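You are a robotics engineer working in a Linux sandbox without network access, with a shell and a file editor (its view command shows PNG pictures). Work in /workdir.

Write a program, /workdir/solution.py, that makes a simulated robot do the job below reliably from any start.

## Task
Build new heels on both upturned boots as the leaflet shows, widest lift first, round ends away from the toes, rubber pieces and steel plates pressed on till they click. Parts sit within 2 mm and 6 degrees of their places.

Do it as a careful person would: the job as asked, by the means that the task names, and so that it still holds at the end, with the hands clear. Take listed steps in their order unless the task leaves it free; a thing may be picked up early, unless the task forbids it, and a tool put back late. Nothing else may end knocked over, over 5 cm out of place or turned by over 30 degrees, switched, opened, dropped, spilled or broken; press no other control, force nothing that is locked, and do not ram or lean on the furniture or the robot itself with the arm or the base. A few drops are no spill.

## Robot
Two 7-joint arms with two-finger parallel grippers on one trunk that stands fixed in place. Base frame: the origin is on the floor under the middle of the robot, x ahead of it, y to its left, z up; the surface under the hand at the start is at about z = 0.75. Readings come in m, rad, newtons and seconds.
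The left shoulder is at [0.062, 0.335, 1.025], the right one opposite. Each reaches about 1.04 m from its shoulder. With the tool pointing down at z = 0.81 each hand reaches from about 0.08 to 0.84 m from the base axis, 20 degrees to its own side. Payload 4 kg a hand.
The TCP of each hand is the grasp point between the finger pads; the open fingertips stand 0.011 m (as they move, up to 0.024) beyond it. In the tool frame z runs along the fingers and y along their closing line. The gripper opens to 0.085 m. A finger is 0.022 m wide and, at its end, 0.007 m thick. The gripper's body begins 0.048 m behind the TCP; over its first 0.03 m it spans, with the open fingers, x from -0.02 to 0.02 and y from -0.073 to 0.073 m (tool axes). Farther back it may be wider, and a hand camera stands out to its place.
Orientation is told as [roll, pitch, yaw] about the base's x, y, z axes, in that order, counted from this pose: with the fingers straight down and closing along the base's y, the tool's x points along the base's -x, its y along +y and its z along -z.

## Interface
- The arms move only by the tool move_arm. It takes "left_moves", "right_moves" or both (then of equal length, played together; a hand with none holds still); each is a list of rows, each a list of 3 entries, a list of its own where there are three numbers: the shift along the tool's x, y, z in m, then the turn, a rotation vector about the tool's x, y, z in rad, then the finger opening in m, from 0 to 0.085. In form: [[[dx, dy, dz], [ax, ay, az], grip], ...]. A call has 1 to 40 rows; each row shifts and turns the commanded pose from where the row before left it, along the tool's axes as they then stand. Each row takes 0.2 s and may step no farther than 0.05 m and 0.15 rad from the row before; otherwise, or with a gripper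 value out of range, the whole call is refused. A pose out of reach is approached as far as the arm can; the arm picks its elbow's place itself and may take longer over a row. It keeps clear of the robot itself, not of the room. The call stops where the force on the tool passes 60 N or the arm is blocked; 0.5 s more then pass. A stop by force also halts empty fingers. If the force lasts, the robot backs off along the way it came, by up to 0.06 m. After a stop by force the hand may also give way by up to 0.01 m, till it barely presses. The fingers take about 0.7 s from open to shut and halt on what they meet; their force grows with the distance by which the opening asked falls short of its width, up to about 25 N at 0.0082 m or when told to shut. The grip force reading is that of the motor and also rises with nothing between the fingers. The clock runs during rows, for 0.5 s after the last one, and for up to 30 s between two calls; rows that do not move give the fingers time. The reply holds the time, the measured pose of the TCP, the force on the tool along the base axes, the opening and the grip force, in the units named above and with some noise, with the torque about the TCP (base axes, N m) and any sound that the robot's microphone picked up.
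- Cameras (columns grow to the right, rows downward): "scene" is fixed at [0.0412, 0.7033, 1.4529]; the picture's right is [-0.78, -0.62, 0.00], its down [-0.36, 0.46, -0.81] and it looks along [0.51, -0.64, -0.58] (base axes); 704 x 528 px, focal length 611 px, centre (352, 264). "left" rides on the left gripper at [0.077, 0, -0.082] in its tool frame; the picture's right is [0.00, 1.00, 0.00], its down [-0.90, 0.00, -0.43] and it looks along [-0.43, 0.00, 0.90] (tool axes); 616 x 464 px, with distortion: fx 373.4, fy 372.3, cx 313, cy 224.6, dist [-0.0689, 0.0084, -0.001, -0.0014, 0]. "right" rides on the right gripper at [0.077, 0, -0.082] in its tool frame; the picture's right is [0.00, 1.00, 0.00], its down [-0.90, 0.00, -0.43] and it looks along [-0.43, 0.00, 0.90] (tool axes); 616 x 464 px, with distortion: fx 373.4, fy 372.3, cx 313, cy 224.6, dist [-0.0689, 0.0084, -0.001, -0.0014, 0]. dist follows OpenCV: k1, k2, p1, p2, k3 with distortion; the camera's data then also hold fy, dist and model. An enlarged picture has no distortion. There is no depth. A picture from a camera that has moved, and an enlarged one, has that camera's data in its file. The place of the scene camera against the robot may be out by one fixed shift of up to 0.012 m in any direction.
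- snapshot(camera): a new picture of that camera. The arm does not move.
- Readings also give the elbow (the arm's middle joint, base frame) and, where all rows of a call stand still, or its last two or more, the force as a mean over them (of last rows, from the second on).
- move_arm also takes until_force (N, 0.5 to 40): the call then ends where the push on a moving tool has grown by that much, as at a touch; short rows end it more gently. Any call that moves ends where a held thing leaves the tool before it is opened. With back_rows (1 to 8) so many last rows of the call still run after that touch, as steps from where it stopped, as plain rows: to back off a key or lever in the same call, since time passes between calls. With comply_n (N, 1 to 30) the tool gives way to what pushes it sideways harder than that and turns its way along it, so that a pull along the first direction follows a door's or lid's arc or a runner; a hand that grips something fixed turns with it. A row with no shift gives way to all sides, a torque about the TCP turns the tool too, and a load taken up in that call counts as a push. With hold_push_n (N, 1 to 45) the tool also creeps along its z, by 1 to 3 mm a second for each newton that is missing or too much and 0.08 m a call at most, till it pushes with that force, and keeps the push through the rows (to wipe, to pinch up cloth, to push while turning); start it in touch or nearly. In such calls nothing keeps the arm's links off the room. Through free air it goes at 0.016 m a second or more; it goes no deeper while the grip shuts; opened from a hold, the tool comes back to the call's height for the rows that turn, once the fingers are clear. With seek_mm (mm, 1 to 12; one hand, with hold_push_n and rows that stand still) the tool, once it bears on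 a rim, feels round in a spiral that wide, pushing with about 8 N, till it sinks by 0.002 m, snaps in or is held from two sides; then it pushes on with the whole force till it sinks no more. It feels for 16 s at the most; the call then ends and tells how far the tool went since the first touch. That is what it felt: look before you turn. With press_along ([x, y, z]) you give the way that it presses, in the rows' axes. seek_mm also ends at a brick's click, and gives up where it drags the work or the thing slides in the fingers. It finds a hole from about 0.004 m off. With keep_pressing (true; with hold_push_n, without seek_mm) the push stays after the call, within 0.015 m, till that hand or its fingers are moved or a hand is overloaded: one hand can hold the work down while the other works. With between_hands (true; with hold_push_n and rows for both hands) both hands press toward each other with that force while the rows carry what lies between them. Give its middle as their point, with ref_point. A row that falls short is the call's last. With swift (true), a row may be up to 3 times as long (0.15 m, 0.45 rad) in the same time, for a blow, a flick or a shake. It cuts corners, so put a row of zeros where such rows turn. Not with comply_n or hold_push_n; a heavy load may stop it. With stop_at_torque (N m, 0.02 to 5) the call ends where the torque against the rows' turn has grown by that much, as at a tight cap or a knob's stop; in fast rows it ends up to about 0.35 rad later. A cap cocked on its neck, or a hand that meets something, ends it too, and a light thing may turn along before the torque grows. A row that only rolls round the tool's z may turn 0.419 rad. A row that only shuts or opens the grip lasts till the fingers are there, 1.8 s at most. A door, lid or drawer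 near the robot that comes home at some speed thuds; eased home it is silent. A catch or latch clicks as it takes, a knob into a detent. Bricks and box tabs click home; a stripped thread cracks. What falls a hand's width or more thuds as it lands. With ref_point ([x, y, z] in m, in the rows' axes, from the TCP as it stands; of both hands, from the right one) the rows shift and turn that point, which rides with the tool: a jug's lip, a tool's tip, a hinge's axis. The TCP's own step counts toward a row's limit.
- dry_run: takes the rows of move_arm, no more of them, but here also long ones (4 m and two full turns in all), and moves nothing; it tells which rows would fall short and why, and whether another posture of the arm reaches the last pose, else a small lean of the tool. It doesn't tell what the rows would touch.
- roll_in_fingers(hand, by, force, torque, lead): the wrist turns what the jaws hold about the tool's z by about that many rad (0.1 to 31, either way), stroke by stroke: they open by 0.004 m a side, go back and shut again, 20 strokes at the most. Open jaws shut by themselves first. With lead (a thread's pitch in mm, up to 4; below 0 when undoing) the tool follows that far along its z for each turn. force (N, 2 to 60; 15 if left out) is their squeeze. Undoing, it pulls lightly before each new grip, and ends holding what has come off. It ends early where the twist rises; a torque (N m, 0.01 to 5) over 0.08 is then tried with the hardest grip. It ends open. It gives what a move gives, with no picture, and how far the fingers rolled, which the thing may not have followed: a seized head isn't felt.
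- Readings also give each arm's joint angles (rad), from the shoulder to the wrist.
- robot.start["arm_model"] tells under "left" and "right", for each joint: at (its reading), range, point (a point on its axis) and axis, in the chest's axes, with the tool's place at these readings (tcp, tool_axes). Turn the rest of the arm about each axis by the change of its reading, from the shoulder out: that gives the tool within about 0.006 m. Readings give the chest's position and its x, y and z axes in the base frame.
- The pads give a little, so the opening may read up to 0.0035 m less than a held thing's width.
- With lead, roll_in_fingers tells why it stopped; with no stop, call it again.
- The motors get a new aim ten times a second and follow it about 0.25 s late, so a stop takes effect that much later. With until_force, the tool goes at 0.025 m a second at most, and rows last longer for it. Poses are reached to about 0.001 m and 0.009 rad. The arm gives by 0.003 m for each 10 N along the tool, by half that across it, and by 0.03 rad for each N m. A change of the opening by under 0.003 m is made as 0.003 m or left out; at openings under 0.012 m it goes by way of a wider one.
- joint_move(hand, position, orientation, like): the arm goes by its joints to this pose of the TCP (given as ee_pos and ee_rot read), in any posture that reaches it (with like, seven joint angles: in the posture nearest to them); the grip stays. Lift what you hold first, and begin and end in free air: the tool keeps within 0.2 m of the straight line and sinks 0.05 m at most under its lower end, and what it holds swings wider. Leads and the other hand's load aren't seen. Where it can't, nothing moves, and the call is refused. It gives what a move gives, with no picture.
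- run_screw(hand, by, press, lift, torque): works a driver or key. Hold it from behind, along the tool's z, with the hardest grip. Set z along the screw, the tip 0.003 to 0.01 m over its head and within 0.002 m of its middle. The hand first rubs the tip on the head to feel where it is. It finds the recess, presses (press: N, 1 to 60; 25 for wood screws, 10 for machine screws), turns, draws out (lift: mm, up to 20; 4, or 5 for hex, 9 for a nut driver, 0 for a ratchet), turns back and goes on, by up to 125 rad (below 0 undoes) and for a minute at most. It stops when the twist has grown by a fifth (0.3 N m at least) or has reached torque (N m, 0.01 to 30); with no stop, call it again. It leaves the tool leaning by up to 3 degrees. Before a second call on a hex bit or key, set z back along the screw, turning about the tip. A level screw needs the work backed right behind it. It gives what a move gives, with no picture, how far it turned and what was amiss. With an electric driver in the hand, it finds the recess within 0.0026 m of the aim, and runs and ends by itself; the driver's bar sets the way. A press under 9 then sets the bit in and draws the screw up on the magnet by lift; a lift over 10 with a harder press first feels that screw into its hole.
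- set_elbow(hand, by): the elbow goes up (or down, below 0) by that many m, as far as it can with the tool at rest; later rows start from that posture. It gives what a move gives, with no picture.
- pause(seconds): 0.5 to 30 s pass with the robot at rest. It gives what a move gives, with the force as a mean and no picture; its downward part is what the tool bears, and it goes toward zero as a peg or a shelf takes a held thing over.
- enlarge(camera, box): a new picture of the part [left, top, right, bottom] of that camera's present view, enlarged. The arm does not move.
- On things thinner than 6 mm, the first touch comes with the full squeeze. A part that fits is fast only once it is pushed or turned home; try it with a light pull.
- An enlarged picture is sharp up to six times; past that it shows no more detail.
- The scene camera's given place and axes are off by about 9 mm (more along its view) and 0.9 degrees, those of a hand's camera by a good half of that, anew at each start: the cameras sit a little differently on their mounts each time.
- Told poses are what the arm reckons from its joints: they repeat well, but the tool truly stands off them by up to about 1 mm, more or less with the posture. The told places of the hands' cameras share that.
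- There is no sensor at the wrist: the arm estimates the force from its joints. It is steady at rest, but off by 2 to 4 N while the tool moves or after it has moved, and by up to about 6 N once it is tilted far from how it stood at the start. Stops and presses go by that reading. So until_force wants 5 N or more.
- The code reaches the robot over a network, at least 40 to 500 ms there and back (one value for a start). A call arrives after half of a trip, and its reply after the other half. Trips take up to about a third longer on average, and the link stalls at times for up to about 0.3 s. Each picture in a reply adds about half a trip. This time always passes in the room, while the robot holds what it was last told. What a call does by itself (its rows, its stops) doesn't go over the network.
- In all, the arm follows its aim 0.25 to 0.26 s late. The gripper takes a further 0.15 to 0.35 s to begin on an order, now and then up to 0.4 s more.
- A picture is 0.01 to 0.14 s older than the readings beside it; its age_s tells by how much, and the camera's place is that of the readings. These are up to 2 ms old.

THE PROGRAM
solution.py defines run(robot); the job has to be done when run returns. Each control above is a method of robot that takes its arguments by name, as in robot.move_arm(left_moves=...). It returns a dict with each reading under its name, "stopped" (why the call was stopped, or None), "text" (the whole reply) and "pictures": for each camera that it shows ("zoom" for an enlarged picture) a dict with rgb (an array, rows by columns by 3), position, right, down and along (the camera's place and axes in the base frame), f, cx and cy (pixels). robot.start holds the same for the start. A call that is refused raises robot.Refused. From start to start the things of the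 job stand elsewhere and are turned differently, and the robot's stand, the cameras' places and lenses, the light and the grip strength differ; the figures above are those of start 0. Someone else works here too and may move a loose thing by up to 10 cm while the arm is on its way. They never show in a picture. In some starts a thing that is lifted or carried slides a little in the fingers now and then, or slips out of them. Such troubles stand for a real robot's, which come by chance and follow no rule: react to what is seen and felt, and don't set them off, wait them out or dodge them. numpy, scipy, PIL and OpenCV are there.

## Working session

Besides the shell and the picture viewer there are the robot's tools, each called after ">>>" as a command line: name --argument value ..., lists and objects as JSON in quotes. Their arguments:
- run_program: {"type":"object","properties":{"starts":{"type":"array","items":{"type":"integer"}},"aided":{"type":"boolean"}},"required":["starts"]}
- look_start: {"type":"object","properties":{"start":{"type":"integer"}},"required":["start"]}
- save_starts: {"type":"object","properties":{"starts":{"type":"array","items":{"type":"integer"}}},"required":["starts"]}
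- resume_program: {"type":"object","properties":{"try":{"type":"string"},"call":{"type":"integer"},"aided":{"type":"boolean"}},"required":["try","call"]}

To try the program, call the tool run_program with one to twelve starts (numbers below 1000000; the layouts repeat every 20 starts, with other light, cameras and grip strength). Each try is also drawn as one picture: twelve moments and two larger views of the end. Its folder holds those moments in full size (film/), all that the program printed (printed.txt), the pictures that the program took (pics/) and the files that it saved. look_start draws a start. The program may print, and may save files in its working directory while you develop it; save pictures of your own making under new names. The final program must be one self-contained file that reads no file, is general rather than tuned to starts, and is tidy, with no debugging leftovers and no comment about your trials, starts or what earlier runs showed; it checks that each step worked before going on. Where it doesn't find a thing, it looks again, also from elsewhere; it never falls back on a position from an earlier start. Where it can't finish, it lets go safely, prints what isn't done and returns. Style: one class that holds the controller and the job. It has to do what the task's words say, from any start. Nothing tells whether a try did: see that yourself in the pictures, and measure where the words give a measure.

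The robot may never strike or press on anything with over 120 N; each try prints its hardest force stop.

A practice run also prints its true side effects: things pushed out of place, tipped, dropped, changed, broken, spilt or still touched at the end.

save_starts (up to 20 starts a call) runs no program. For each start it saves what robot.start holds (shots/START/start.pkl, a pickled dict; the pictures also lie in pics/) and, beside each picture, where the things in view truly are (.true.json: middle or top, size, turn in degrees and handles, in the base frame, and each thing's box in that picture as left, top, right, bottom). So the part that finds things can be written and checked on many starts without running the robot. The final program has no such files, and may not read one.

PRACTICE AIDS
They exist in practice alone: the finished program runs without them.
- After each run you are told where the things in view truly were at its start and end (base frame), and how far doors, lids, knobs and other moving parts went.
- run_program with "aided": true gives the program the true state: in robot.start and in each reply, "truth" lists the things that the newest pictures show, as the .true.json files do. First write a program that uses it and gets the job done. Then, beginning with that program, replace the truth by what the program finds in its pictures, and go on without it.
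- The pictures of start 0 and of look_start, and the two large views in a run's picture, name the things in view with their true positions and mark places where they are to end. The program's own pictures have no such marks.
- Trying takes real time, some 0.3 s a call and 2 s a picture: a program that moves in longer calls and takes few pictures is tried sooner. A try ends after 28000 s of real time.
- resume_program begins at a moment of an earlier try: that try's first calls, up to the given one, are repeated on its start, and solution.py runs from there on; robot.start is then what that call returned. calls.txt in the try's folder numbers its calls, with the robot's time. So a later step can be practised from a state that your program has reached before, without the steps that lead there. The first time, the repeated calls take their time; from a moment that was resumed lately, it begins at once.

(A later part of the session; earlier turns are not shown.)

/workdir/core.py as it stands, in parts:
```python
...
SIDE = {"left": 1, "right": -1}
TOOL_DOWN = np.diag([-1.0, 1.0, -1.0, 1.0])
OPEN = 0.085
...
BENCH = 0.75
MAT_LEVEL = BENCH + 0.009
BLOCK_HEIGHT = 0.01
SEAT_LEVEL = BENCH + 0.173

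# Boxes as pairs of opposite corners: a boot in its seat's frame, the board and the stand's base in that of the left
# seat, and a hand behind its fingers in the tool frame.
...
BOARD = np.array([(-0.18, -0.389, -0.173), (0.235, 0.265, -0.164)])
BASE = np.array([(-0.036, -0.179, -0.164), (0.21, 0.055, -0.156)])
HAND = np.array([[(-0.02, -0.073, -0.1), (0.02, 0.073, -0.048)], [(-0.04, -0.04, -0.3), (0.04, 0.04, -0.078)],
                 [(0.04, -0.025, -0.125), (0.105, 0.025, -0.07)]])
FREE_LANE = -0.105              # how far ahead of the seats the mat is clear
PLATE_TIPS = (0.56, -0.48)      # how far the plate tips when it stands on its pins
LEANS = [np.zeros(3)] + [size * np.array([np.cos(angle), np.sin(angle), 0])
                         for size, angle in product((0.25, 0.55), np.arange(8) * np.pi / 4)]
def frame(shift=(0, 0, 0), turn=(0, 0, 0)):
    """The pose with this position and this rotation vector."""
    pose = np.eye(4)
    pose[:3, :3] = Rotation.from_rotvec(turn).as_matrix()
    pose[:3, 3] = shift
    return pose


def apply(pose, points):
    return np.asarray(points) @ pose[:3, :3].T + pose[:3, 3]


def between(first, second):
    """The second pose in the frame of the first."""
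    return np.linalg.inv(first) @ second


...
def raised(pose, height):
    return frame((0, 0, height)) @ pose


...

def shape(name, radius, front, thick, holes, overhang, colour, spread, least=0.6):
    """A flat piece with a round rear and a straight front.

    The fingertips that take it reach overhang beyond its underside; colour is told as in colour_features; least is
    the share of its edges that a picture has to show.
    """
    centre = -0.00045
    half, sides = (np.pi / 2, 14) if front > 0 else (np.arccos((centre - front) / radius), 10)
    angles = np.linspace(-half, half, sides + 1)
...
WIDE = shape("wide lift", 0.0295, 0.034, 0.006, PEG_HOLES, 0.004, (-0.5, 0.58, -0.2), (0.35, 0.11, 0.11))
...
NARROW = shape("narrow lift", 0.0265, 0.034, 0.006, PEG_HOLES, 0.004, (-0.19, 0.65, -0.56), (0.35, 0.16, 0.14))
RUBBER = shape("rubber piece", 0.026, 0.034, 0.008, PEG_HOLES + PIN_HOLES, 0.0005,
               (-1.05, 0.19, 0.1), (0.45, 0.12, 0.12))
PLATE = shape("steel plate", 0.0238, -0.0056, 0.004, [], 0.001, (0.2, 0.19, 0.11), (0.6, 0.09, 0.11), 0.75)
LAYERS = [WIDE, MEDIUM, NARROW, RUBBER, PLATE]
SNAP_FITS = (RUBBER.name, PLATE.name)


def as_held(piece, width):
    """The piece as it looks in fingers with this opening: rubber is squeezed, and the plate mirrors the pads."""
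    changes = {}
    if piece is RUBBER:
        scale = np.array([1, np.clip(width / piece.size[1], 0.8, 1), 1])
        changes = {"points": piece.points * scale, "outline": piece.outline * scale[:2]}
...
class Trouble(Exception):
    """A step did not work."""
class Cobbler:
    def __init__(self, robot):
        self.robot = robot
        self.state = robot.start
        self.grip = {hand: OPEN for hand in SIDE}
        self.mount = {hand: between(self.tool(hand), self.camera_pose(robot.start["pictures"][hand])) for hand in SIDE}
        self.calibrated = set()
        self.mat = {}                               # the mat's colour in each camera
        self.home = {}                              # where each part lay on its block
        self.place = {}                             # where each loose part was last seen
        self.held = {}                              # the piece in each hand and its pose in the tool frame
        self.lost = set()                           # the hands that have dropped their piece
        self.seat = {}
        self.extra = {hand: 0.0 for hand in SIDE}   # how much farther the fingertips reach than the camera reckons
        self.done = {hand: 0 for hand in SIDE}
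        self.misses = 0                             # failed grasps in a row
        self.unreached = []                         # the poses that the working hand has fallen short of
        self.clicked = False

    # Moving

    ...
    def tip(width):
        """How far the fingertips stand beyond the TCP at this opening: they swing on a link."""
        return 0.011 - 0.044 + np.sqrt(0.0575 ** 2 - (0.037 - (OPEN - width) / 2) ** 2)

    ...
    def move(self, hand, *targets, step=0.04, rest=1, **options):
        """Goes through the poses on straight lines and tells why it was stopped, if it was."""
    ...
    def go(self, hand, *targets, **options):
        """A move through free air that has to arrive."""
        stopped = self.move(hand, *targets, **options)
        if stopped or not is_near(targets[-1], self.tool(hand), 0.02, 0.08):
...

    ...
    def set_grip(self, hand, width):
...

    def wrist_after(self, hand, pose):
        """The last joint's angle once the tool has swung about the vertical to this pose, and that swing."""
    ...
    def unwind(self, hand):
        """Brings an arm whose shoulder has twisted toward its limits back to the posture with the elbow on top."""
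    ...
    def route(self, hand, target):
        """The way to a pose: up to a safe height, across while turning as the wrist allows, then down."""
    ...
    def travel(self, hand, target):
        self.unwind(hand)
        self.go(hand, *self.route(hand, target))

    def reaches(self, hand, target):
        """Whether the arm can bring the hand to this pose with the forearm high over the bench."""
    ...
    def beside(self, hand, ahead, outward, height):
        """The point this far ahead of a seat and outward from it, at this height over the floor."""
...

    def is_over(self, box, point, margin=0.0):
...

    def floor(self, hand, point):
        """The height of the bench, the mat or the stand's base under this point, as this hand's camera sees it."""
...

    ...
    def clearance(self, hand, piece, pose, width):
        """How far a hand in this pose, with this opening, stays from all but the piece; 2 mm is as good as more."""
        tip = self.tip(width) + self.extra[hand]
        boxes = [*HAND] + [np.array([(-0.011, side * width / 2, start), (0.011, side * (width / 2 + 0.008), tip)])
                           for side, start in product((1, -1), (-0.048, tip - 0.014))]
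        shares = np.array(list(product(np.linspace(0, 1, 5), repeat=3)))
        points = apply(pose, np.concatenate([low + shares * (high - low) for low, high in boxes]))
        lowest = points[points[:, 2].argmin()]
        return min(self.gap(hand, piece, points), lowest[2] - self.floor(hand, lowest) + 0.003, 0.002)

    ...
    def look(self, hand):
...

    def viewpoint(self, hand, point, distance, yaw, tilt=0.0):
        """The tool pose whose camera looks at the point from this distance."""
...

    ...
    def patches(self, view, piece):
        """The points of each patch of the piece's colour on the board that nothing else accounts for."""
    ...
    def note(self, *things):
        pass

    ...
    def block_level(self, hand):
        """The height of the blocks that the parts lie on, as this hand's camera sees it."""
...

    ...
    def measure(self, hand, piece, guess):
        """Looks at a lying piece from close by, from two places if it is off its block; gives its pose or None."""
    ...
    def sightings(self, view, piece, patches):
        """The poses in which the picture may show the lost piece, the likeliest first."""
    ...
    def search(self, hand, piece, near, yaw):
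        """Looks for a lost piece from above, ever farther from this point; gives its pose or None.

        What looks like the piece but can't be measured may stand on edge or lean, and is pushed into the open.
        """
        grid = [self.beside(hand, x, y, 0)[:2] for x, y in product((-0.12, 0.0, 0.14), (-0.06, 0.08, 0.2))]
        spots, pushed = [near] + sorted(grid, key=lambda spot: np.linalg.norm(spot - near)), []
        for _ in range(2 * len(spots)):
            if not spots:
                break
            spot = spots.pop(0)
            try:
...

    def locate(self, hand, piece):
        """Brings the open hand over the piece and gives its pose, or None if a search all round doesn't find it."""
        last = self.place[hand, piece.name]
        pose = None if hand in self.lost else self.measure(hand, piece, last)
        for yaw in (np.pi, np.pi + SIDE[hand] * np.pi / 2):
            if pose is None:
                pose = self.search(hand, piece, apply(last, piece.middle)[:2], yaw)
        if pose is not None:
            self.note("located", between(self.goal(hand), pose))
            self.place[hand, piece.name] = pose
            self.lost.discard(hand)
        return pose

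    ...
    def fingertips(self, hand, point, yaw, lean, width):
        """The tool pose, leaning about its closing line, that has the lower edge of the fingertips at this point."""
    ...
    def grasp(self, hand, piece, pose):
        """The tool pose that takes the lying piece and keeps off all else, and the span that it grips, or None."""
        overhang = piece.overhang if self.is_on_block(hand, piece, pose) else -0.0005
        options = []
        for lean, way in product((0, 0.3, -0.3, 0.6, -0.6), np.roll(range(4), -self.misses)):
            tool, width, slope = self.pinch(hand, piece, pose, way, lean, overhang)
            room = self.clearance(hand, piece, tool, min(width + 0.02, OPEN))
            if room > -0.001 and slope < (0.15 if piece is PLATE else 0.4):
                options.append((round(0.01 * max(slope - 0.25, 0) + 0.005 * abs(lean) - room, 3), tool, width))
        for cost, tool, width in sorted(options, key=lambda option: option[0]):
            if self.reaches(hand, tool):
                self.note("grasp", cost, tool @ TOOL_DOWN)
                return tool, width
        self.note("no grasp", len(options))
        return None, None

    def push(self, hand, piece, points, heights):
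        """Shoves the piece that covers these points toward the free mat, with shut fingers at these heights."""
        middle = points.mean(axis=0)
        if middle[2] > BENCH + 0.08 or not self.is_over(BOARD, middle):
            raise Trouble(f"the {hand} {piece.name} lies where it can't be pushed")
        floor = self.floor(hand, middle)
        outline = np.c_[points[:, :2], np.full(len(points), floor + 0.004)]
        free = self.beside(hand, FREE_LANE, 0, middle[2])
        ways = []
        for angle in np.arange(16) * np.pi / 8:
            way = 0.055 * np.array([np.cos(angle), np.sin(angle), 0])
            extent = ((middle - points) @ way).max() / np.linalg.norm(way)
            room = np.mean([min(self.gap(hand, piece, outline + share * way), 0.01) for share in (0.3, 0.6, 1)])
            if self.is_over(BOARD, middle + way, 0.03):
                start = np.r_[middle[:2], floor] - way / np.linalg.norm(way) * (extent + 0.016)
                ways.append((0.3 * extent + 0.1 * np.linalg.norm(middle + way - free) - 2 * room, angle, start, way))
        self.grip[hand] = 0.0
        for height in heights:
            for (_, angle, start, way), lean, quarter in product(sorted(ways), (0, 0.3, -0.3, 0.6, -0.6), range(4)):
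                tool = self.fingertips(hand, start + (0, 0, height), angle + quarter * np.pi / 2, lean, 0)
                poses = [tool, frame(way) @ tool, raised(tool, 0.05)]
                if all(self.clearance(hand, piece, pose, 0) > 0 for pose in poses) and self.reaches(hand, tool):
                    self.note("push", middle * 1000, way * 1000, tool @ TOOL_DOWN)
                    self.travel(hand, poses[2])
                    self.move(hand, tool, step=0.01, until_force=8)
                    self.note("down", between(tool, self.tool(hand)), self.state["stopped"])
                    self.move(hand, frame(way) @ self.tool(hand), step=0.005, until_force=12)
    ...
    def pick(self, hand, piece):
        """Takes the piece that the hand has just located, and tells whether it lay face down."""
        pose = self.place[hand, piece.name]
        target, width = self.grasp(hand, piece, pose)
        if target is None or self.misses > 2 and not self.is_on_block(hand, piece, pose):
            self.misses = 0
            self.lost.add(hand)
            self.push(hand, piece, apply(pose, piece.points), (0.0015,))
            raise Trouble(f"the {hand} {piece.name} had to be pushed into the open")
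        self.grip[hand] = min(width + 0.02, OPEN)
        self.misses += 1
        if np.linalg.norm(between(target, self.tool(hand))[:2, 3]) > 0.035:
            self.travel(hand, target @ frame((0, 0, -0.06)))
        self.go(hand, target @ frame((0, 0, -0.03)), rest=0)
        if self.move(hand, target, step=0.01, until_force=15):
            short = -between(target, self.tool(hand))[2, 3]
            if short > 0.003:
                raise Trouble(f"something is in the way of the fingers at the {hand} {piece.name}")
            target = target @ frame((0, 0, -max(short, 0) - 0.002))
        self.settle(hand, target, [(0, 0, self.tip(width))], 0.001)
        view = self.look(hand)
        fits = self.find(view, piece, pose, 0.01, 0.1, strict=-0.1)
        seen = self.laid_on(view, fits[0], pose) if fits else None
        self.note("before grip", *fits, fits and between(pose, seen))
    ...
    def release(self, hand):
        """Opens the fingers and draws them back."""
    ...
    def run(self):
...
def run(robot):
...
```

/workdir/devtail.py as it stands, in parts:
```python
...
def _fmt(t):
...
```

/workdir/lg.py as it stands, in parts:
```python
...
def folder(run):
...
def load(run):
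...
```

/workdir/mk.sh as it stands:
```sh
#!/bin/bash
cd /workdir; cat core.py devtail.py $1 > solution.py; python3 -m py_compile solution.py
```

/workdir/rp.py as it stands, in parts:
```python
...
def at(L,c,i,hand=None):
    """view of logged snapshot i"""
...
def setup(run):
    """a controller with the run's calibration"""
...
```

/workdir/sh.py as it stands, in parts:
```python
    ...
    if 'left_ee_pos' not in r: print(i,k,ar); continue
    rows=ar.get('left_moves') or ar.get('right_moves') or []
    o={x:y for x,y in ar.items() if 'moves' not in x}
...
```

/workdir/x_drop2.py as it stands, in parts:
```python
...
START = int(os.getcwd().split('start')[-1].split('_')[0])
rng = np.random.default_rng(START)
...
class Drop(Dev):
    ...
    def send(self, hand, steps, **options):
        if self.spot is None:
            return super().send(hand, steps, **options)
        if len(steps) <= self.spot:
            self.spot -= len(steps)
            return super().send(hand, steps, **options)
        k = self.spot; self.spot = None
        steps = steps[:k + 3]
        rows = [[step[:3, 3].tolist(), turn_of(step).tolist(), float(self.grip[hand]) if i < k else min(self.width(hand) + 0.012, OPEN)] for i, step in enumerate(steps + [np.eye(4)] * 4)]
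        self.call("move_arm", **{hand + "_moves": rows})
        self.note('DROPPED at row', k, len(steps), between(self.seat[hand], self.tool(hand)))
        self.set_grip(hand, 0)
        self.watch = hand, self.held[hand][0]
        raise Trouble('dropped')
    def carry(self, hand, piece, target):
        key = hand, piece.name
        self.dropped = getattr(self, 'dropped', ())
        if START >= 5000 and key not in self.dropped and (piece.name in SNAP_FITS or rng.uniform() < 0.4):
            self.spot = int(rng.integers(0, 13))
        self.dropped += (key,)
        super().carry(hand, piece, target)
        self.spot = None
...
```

View /workdir/v/a.jpg

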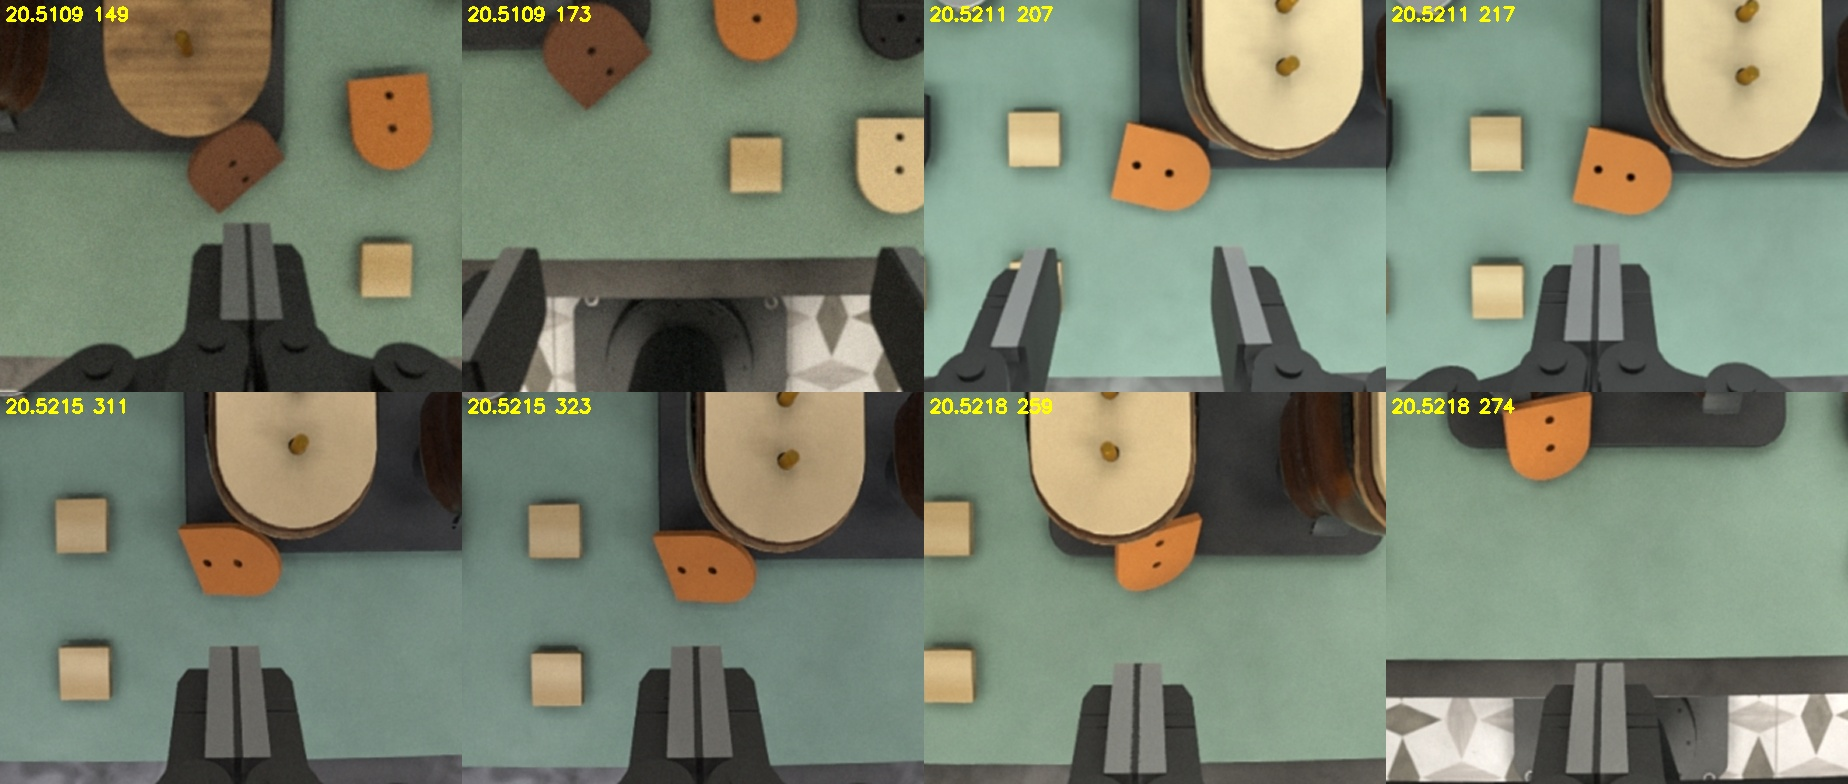

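```bash
cd /workdir && python3 - <<'E'
import numpy as np,subprocess,re
from lg import load
for s in (5216,5217):
    L=load(f'20.{s}')
    for i,(k,a,r) in enumerate(L):
        if 'limit' in str(r.get('stopped')):
            h='left' if 'left_moves' in a else 'right'
            print(s,i,h)
            o=subprocess.run(['python3','sh.py',f'20.{s}',f'{i-4}:{i+1}',h],capture_output=True,text=True).stdout
            for x in o.splitlines(): print('   ',re.sub(r"\{'(hand|left_m|right_m).*\}",'',x)[:210])
            for l in open(f'runs/020_start{s}/notes.txt'):
                m=re.match(r'#(\d+)',l)
                if m and i-14<=int(m[1])<=i+2: print('  ',l[:170].rstrip())
E
```

```text
5216 190 right
    186 pause [] 0 {'seconds': 0.5} t280.8 [385.3 -14.7 836.1] [ -0.3 -17.2  -9.3] w0.0768 F [0.0, -0.7, 0.1] J [ 0.69  0.58 -0.37  1.94  0.81  0.69  1.34] None None
    187 snapshot {'camera': 'right'}
    188 move_arm ['r'] 13 {} t284.5 [395.7 -67.2 845.1] [  0.2  -0.6 -10. ] w0.0768 F [0.4, -0.9, 4.7] J [ 0.34  0.58 -0.47  1.87  0.38  0.77  1.95] None None
    189 move_arm ['r'] 1 {} t285.2 [402.4 -66.1 841.9] [  1.2  -4.8 -10.9] w0.0768 F [-1.3, -8.4, 58.0] J [ 0.4   0.56 -0.42  1.91  0.44  0.69  1.87] None None
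    190 move_arm ['r'] 1 {} t286.3 [403.4 -64.8 842.1] [  1.2  -5.9 -10.9] w0.0848 F [-0.4, -0.4, -0.4] J [ 0.42  0.56 -0.4   1.92  0.46  0.68  1.84] stopped in row 1 (right hand): the force on the tool passed its 
    191 move_arm ['r'] 3 {} t287.5 [404.  -66.  881.7] [  1.3  -5.1 -11. ] w0.0848 F [0.0, 0.3, -0.3] J [ 0.36  0.5  -0.47  1.87  0.39  0.79  1.91] None None
   #177 checkpoint
   #180    TRUTH right medium lift ([-64.0, -29.0, 7.0], -100, 172)
   #180 search right [401.00 -68.14 765.00] medium lift q0.99 s0.91 c0.91 <405.6 -69.4 766.8 | -1.3 3.6 170.2> medium lift q0.97 s0.91 c0.91 <405.7 -69.4 766.4 | -2.3 1.3 17
   #181 grasp -0.0010 <394.7 -67.4 779.1 | -0.0 -17.2 -9.7>
   #184 measured right
   #187 joint right
   #187 leaning right medium lift q0.92 s1.00 c0.89 <403.8 -69.2 770.8 | -0.1 8.3 170.0> medium lift q0.92 s1.00 c0.89 <403.8 -69.2 770.8 | -0.1 8.3 170.0>
   #187 located <-63.2 28.1 -164.9 | -0.1 8.3 170.4>
   #187 grasp -0.0010 <393.9 -67.4 783.2 | 0.0 0.0 -10.0>
   #189 TROUBLE the right hand did not reach its aim: the arm fell short
   #191 checkpoint
   #191 grasp -0.0010 <393.9 -67.4 783.2 | 0.0 0.0 -10.0>
5217 767 right
    763 snapshot {'camera': 'right'}
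    764 move_arm ['r'] 35 {} t1248.8 [ 310.  -111.4  843.2] [-0.2 -0.3 34.9] w0.0401 F [-0.2, -1.9, 0.0] J [ 0.49  0.4  -0.29  2.17  0.21  0.59  2.82] None None
    765 pause [] 0 {'seconds': 0.5} t1250.0 [ 310.  -111.4  843.5] [-0.2 -0.3 34.9] w0.0401 F [-0.2, -1.9, 0.0] J [ 0.49  0.4  -0.29  2.17  0.21  0.59  2.82] None None
    766 snapshot {'camera': 'right'}
    767 move_arm ['r'] 11 {} t1253.2 [346.  -86.1 864.3] [-0.1  0.3 34.9] w0.0401 F [-0.6, -0.5, 0.2] J [ 0.46  0.44 -0.32  2.    0.2   0.74  2.84] stopped in row 11 (right hand): the force on the tool passed its l
    768 move_arm ['r'] 34 {} t1260.7 [ 272.1 -121.1 1009.2] [ 1.0e-01  2.4e+01 -1.8e+02] w0.0401 F [0.8, -2.1, -1.0] J [ 0.35 -0.14 -0.71  2.17  0.35  0.9  -1.26] None None
   #753 DROPPED at row 4 7 <-68.4 -15.5 85.4 | -179.7 0.0 -88.6>
   #754 TROUBLE dropped
   #757 checkpoint
   #760    TRUTH right steel plate ([-108.0, 64.0, 4.0], -145, 180)
   #760 search right [319.57 -102.16 765.00] steel plate q1.00 s0.60 c0.93 <417.0 79.1 952.1 | 2.3 -1.9 0.2>
   #763 search right [308.92 -109.19 765.00] steel plate q0.98 s1.00 c0.98 <300.5 -98.8 764.8 | 0.8 -0.5 125.0> steel plate q0.98 s1.00 c0.98 <300.6 -98.8 766.2 | 0.5 -0.4 1
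   #763 grasp -0.0020 <309.0 -111.0 783.0 | 0.0 0.0 35.0>
   #766 measured right steel plate q0.98 s1.00 c0.93 <299.7 -99.3 762.9 | -0.0 0.0 125.0>
   #767 SEARCH TROUBLE the right hand did not reach its aim: stopped in row 11 (right hand): the force on the tool passed its limit at 60 N (the readings are from after the
```

```bash
cd /workdir && cp core.py core_v7.py && python3 - <<'E'
s=open('core.py').read()
def rep(a,b):
    global s
    assert s.count(a)==1,(s.count(a),a)
    s=s.replace(a,b)
def cut(a,b,new):
    global s
    i=s.index(a); j=s.index(b,i)
    s=s[:i]+new+s[j:]

cut('# Boxes as pairs','BOARD =','''# Boxes as pairs of opposite corners: a boot in its seat's frame; the board and the stand's base in the left seat's.
BOOT = np.array([[(-0.038, -0.04, -0.17), (0.08, 0.04, 0.0)], [(0.04, -0.041, -0.1), (0.08, 0.041, 0.01)],
                 [(0.08, -0.054, -0.1), (0.235, 0.054, 0.03)]])
''')
cut('HAND = np.array','FREE_LANE','')
rep('''def shape(name,''','''def filled(low, high, pitch):
    """Points all through a box, no farther apart than the pitch."""
    return np.array(list(product(*[np.linspace(a, b, int((b - a) / pitch) + 2) for a, b in zip(low, high)])))


def shape(name,''')
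rep('''SNAP_FITS = (RUBBER.name, PLATE.name)
''','''SNAP_FITS = (RUBBER.name, PLATE.name)

# A hand behind its fingers in the tool frame (knuckles, body, camera), and a finger from the inner edge of its tip.
HAND = np.r_[filled((-0.02, -0.073, -0.1), (0.02, 0.073, -0.048), 0.01),
             filled((-0.043, -0.045, -0.22), (0.043, 0.045, -0.078), 0.01),
             filled((0.04, -0.025, -0.125), (0.105, 0.025, -0.07), 0.01)]
FINGER = filled((-0.011, 0, -0.06), (0.011, 0.008, 0), 0.005)
''')
cut('''        tip = self.tip(width) + self.extra[hand]
        boxes = [*HAND]''','        lowest = points[','''        finger = FINGER + (0, width / 2, self.tip(width) + self.extra[hand])
        points = apply(pose, np.r_[HAND, finger, finger * (1, -1, 1)])
''')
rep('''        self.unwind(hand)
        self.go(hand, *self.route(hand, target))
''','''        """Follows the route to a pose; below the top of the boots, the hand feels its way down."""
        self.unwind(hand)
        way = self.route(hand, target)
        if target[2, 3] > SEAT_LEVEL:
            self.go(hand, *way)
        else:
            self.go(hand, *way[:-1], raised(target, min(way[-2][2, 3], SEAT_LEVEL + 0.05) - target[2, 3]))
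            self.go(hand, target, until_force=20)
''')
rep('''product((0, 0.3, -0.3, 0.6, -0.6), np.roll(range(4), -self.misses))''','''product(HAND_LEANS, np.roll(range(4), -self.misses))''')
rep('''product(sorted(ways), (0, 0.3, -0.3, 0.6, -0.6), range(4))''','''product(sorted(ways), HAND_LEANS, range(4))''')
rep('''LEANS = [np.zeros(3)]''','''HAND_LEANS = (0, 0.25, -0.25, 0.5, -0.5)
LEANS = [np.zeros(3)]''')
rep('''        self.go(hand, target @ frame((0, 0, -0.03)), rest=0)
        if self.move(hand, target, step=0.01, until_force=15):
''','''        if self.move(hand, target @ frame((0, 0, -0.03)), target, step=0.01, until_force=15):
''')
rep('''            self.push(hand, piece, apply(pose, piece.points), (0.0015,))
            raise Trouble(f"the {hand} {piece.name} had to be pushed into the open")
''','''            self.dislodge(hand, piece, apply(pose, piece.points))
            raise Trouble(f"the {hand} {piece.name} had to be brought into the open")
''')
cut('    def push(self','        floor = self.floor(hand, middle)','''    def dislodge(self, hand, piece, points):
        """Gets the piece that covers these points out of a tight or odd place, by dragging and pushing in turn."""
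        middle = points.mean(axis=0)
        if middle[2] > BENCH + 0.08 or not self.is_over(BOARD, middle):
            raise Trouble(f"the {hand} {piece.name} lies where it can't be moved")
        self.dragged = not self.dragged and self.drag(hand, piece, points)
        if not self.dragged:
            self.push(hand, piece, points)

    def drag(self, hand, piece, points):
        """Pinches the piece wherever there is room and drops it on the free mat; tells whether it got hold of it."""
        middle, mat = points.mean(axis=0), self.block_level(hand) - BLOCK_HEIGHT
        options = []
        for yaw, aside in product(np.arange(16) * np.pi / 8, (0, 0.008, -0.008, 0.016, -0.016)):
            axes = frame((*middle[:2], mat), (0, 0, yaw)) @ frame((aside, 0, 0))
            local = apply(np.linalg.inv(axes), points)
            chord = local[abs(local[:, 0]) < 0.011, 1]
            if len(chord) and np.ptp(chord) < OPEN - 0.014:
                for lean, height in product(HAND_LEANS, (0, np.ptp(BASE[:, 2]))):
                    point = apply(axes, (0, (chord.min() + chord.max()) / 2, height))
                    cost = abs(aside) + 2 * height + 0.02 * abs(lean) + 0.1 * np.ptp(chord)
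                    options.append((cost, self.fingertips(hand, point, yaw, lean, np.ptp(chord)), np.ptp(chord)))
        for _, tool, width in sorted(options, key=lambda option: option[0]):
            wide, tight = min(width + 0.025, OPEN), max(width - 0.015, 0)
            if (all(self.clearance(hand, piece, tool, opening) > -0.001 for opening in (wide, width, tight))
                    and self.reaches(hand, tool)):
                break
        else:
            self.note("no drag", middle * 1000)
            return False
        self.grip[hand] = wide
        back = tool @ frame((0, 0, -0.03))
        self.travel(hand, raised(back, 0.02))
        self.move(hand, back, tool, step=0.01, until_force=12)
        self.set_grip(hand, tight)
        holds = self.width(hand) > tight + 0.0015
        self.note("drag", middle * 1000, tool @ TOOL_DOWN, between(tool, self.tool(hand)), width, self.width(hand))
        if holds:
            outward = SIDE[hand] * between(self.seat[hand], back)[1, 3]
            way = [frame(self.beside(hand, FREE_LANE, y, mat + drop) - (*middle[:2], mat)) @ tool
                   for y, drop in ((outward, 0.03), (0.03, 0.03), (0.03, 0.01))]
            self.move(hand, back, *way, step=0.01, until_force=15)
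            self.note("dragged", between(way[-1], self.tool(hand)), self.width(hand), self.state["stopped"])
        self.release(hand)
        return holds

    def push(self, hand, piece, points):
        """Shoves the piece toward the free mat with shut fingers: high up, to topple it, and then along the floor."""
        middle = points.mean(axis=0)
''')
rep('''        for height in heights:
''','''        for height in (0.6 * piece.size.min(), 0.0015):
''')
rep('''        self.clicked = False

    # Moving''','''        self.dragged = False
        self.clicked = False

    # Moving''')
cut('''        What looks like the piece but can't be measured''','    def locate(','''        What looks like the piece but can't be measured may stand on edge or lean, and is brought into the open.
        """
        grid = [self.beside(hand, x, y, 0)[:2] for x, y in product((-0.12, 0.0, 0.14), (-0.06, 0.08, 0.2))]
        spots, tried = [near] + sorted(grid, key=lambda spot: np.linalg.norm(spot - near)), []
        for _ in range(2 * len(spots)):
            if not spots:
                break
            spot = spots.pop(0)
            try:
                with suppress(Trouble):     # a view from short of the viewpoint serves as well
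                    self.travel(hand, self.viewpoint(hand, (*spot, MAT_LEVEL), 0.36, yaw, 0.42))
                view = self.look(hand)
                shapes = self.patches(view, piece)
                for guess in self.sightings(view, piece, shapes):
                    pose = self.measure(hand, piece, guess)
                    if pose is not None:
                        return pose
                    shapes.append(apply(guess, piece.points))
                for points in shapes:
                    middle = points.mean(axis=0)[:2]
                    if sum(np.linalg.norm(middle - place) < 0.008 for place in tried) < 2:
                        spots.insert(0, middle)
                        if np.linalg.norm(middle - spot) < 0.025:
                            tried.append(middle)
                            spots.insert(1, self.beside(hand, FREE_LANE, 0.03, 0)[:2])
                            self.dislodge(hand, piece, points)
                        break
            except Trouble as trouble:
                print(f"Searching on: {trouble}.")
                self.note("SEARCH TROUBLE", trouble)
        return None

''')
open('core.py','w').write(s)
E
cat rp.py | head -50
```

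```text
import sys,pickle
from lg import load,folder,pics
exec(open('core.py').read()+open('devtail.py').read())
class End(Exception): pass
class Replay:
    Refused=RuntimeError
    def __init__(s,L,stop=None): s.L=L; s.start=L[0][2]; s.n=0; s.stop=stop or len(L)-1
    def __getattr__(s,k):
        def call(**a):
            if s.n>=s.stop: raise End()
            s.n+=1
            if s.L[s.n][0]!=k: print('DIVERGED at',s.n,k,s.L[s.n][0]); raise End()
            return s.L[s.n][2]
        return call
def at(L,c,i,hand=None):
    """view of logged snapshot i"""
    j=i
    while 'left_ee_pos' not in L[j][2]: j-=1
    c.state=L[j][2]; hand=L[i][1]['camera']
    return c.view(hand,list(L[i][2]['pictures'].values())[0])
def setup(run):
    """a controller with the run's calibration"""
    import glob,re
    L=load(run); c=Dev(Replay(L))
    for h in SIDE: c.view(h,L[0][2]['pictures'][h])
    cks=sorted(glob.glob(folder(run)+'/ck*.pkl'))
    if cks:
        ck=pickle.load(open(cks[0],'rb')); c.mount=ck['mount']; c.calibrated=ck['calibrated']; c.seat=ck['seat']; c.place=ck['place']; c.home=ck['home']
        return L,c
    for l in open(folder(run)+'/notes.txt'):
        m=re.match(r'#\d+ calibrated (\w+) \[(.*?)\]',l)
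        if m:
            v=np.array(m[2].split(),float)/1000; c.mount[m[1]]=c.mount[m[1]]@frame(v[:3],v[3:6]); c.calibrated.add(m[1])
    return L,c
def draw(c,view,piece,pose,sc=2,col=(0,0,255),im=None):
    if im is None: im=cv2.resize(cv2.cvtColor(view.rgb.astype(np.uint8),cv2.COLOR_RGB2BGR),None,fx=sc,fy=sc,interpolation=cv2.INTER_CUBIC)
    for u in c.project(view,apply(pose,piece.points)): cv2.circle(im,tuple(np.round((u+.5)*sc-.5).astype(int).tolist()),1,col,-1)
    return im
_out=sys.stdout
```

```bash
cd /workdir && cat > t_drag.py <<'E'
from rp import *
import time,glob
import rp
class Stop(Exception): pass
for run,hand,piece,ids in [('20.5109','right',WIDE,(149,)),('20.5211','left',NARROW,(207,)),('20.5215','left',NARROW,(311,)),('20.5218','left',NARROW,(259,)),('19.5110','right',NARROW,(274,)),('19.5001','left',PLATE,(546,))]:
    L,c=setup(run)
    n=max(int(f.split('ck')[-1][:-4]) for f in glob.glob(folder(run)+'/ck*.pkl') if int(f.split('ck')[-1][:-4])<ids[0])
    vars(c).update(pickle.load(open(folder(run)+f'/ck{n}.pkl','rb')))
    c.robot.n=0
    for i in ids:
        v=at(L,c,i); P=c.patches(v,piece)
        print(run,[(len(p),np.round(apply(np.linalg.inv(c.seat[hand]),p.mean(axis=0))*1000)) for p in P])
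        got=[]
        def reaches(h,t):
            if abs(c.wrist_after(h,t)[0])<2.95:
                got.append(t); print('    ',rp._fmt(between(c.seat[hand],t)@TOOL_DOWN))
            if len(got)>=4: raise Stop()
            return False
        c.reaches=reaches; t=time.time()
        try: c.drag(hand,piece,P[0])
        except Stop: pass
        print('  %.1fs'%(time.time()-t))
E
python3 t_drag.py
```

```text
20.5109 [(415, array([ -52.,  -11., -156.]))]
     <-61.4 -11.4 -140.0 | 0.0 -14.3 0.4>
     <-62.9 -11.4 -138.7 | -0.0 -28.6 0.4>
     <-69.7 -9.9 -138.6 | 0.0 -14.3 0.4>
     <-65.8 -23.3 -139.6 | 0.0 -14.3 22.9>
  1.6s
20.5211 [(710, array([ -40.,   46., -160.]))]
     <-52.9 56.2 -144.0 | 0.0 -14.3 -45.3>
     <-53.7 57.0 -142.6 | 0.0 -28.6 -45.3>
     <-58.3 47.0 -143.4 | 0.0 -28.6 -22.8>
     <-56.7 39.3 -144.8 | 0.0 -28.6 -0.3>
  2.1s
20.5215 [(446, array([ -52.,   18., -159.]))]
     <-60.0 18.3 -145.1 | 0.0 -14.3 -0.1>
     <-60.9 18.3 -143.6 | 0.0 -28.6 -0.1>
     <-64.5 31.3 -143.2 | 0.0 -14.3 -22.6>
     <-68.3 19.0 -143.8 | 0.0 -14.3 -0.1>
  1.6s
20.5218 [(186, array([ -48.,  -12., -158.]))]
     <-59.2 -13.2 -140.2 | 0.0 -28.6 -0.3>
     <-65.9 -8.7 -140.1 | 0.0 -14.3 -0.3>
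     <-67.9 -8.7 -139.0 | 0.0 -28.6 -0.3>
     <-59.2 -13.2 -132.2 | 0.0 -28.6 -0.3>
  2.7s
19.5110 [(114, array([ -49.,   -5., -158.]))]
     <-67.0 -5.3 -139.5 | 0.0 -14.3 0.8>
     <-60.4 -7.5 -139.8 | -0.0 -28.6 0.8>
     <-69.1 -5.3 -138.5 | -0.0 -28.6 0.8>
     <-67.0 -5.3 -131.5 | 0.0 -14.3 0.8>
  2.8s
19.5001 [(229, array([ -98.,  165., -158.]))]
     <-99.0 164.5 -140.6 | 0.0 0.0 89.6>
     <-99.0 164.5 -140.6 | 0.0 0.0 -90.4>
     <-98.0 164.5 -140.7 | 0.0 0.0 67.1>
     <-98.0 164.5 -140.7 | 0.0 0.0 -112.9>
  0.1s
```

```bash
cd /workdir && python3 - <<'E'
s=open('x_drop2.py').read()
a=s.index('        if START >= 5000 and key'); b=s.index('        self.spot = None\n    def add_layer')
s=s[:a]+'''        if START >= 5000 and key not in self.dropped and rng.uniform() < 0.6:
            if rng.uniform() < 0.6:
                target = frame((rng.uniform(-0.02, 0.015), SIDE[hand] * rng.uniform(-0.005, 0.04), 0)) @ target
                self.spot = 99
            else:
                self.spot = int(rng.integers(0, 10))
        self.dropped += (key,)
        super().carry(hand, piece, target)
        if self.spot is not None:
            self.spot = 0
            self.send(hand, [])
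'''+s[b:]
open('x_drop3.py','w').write(s)
E
./mk.sh x_drop3.py
```

```text
(no output)
```

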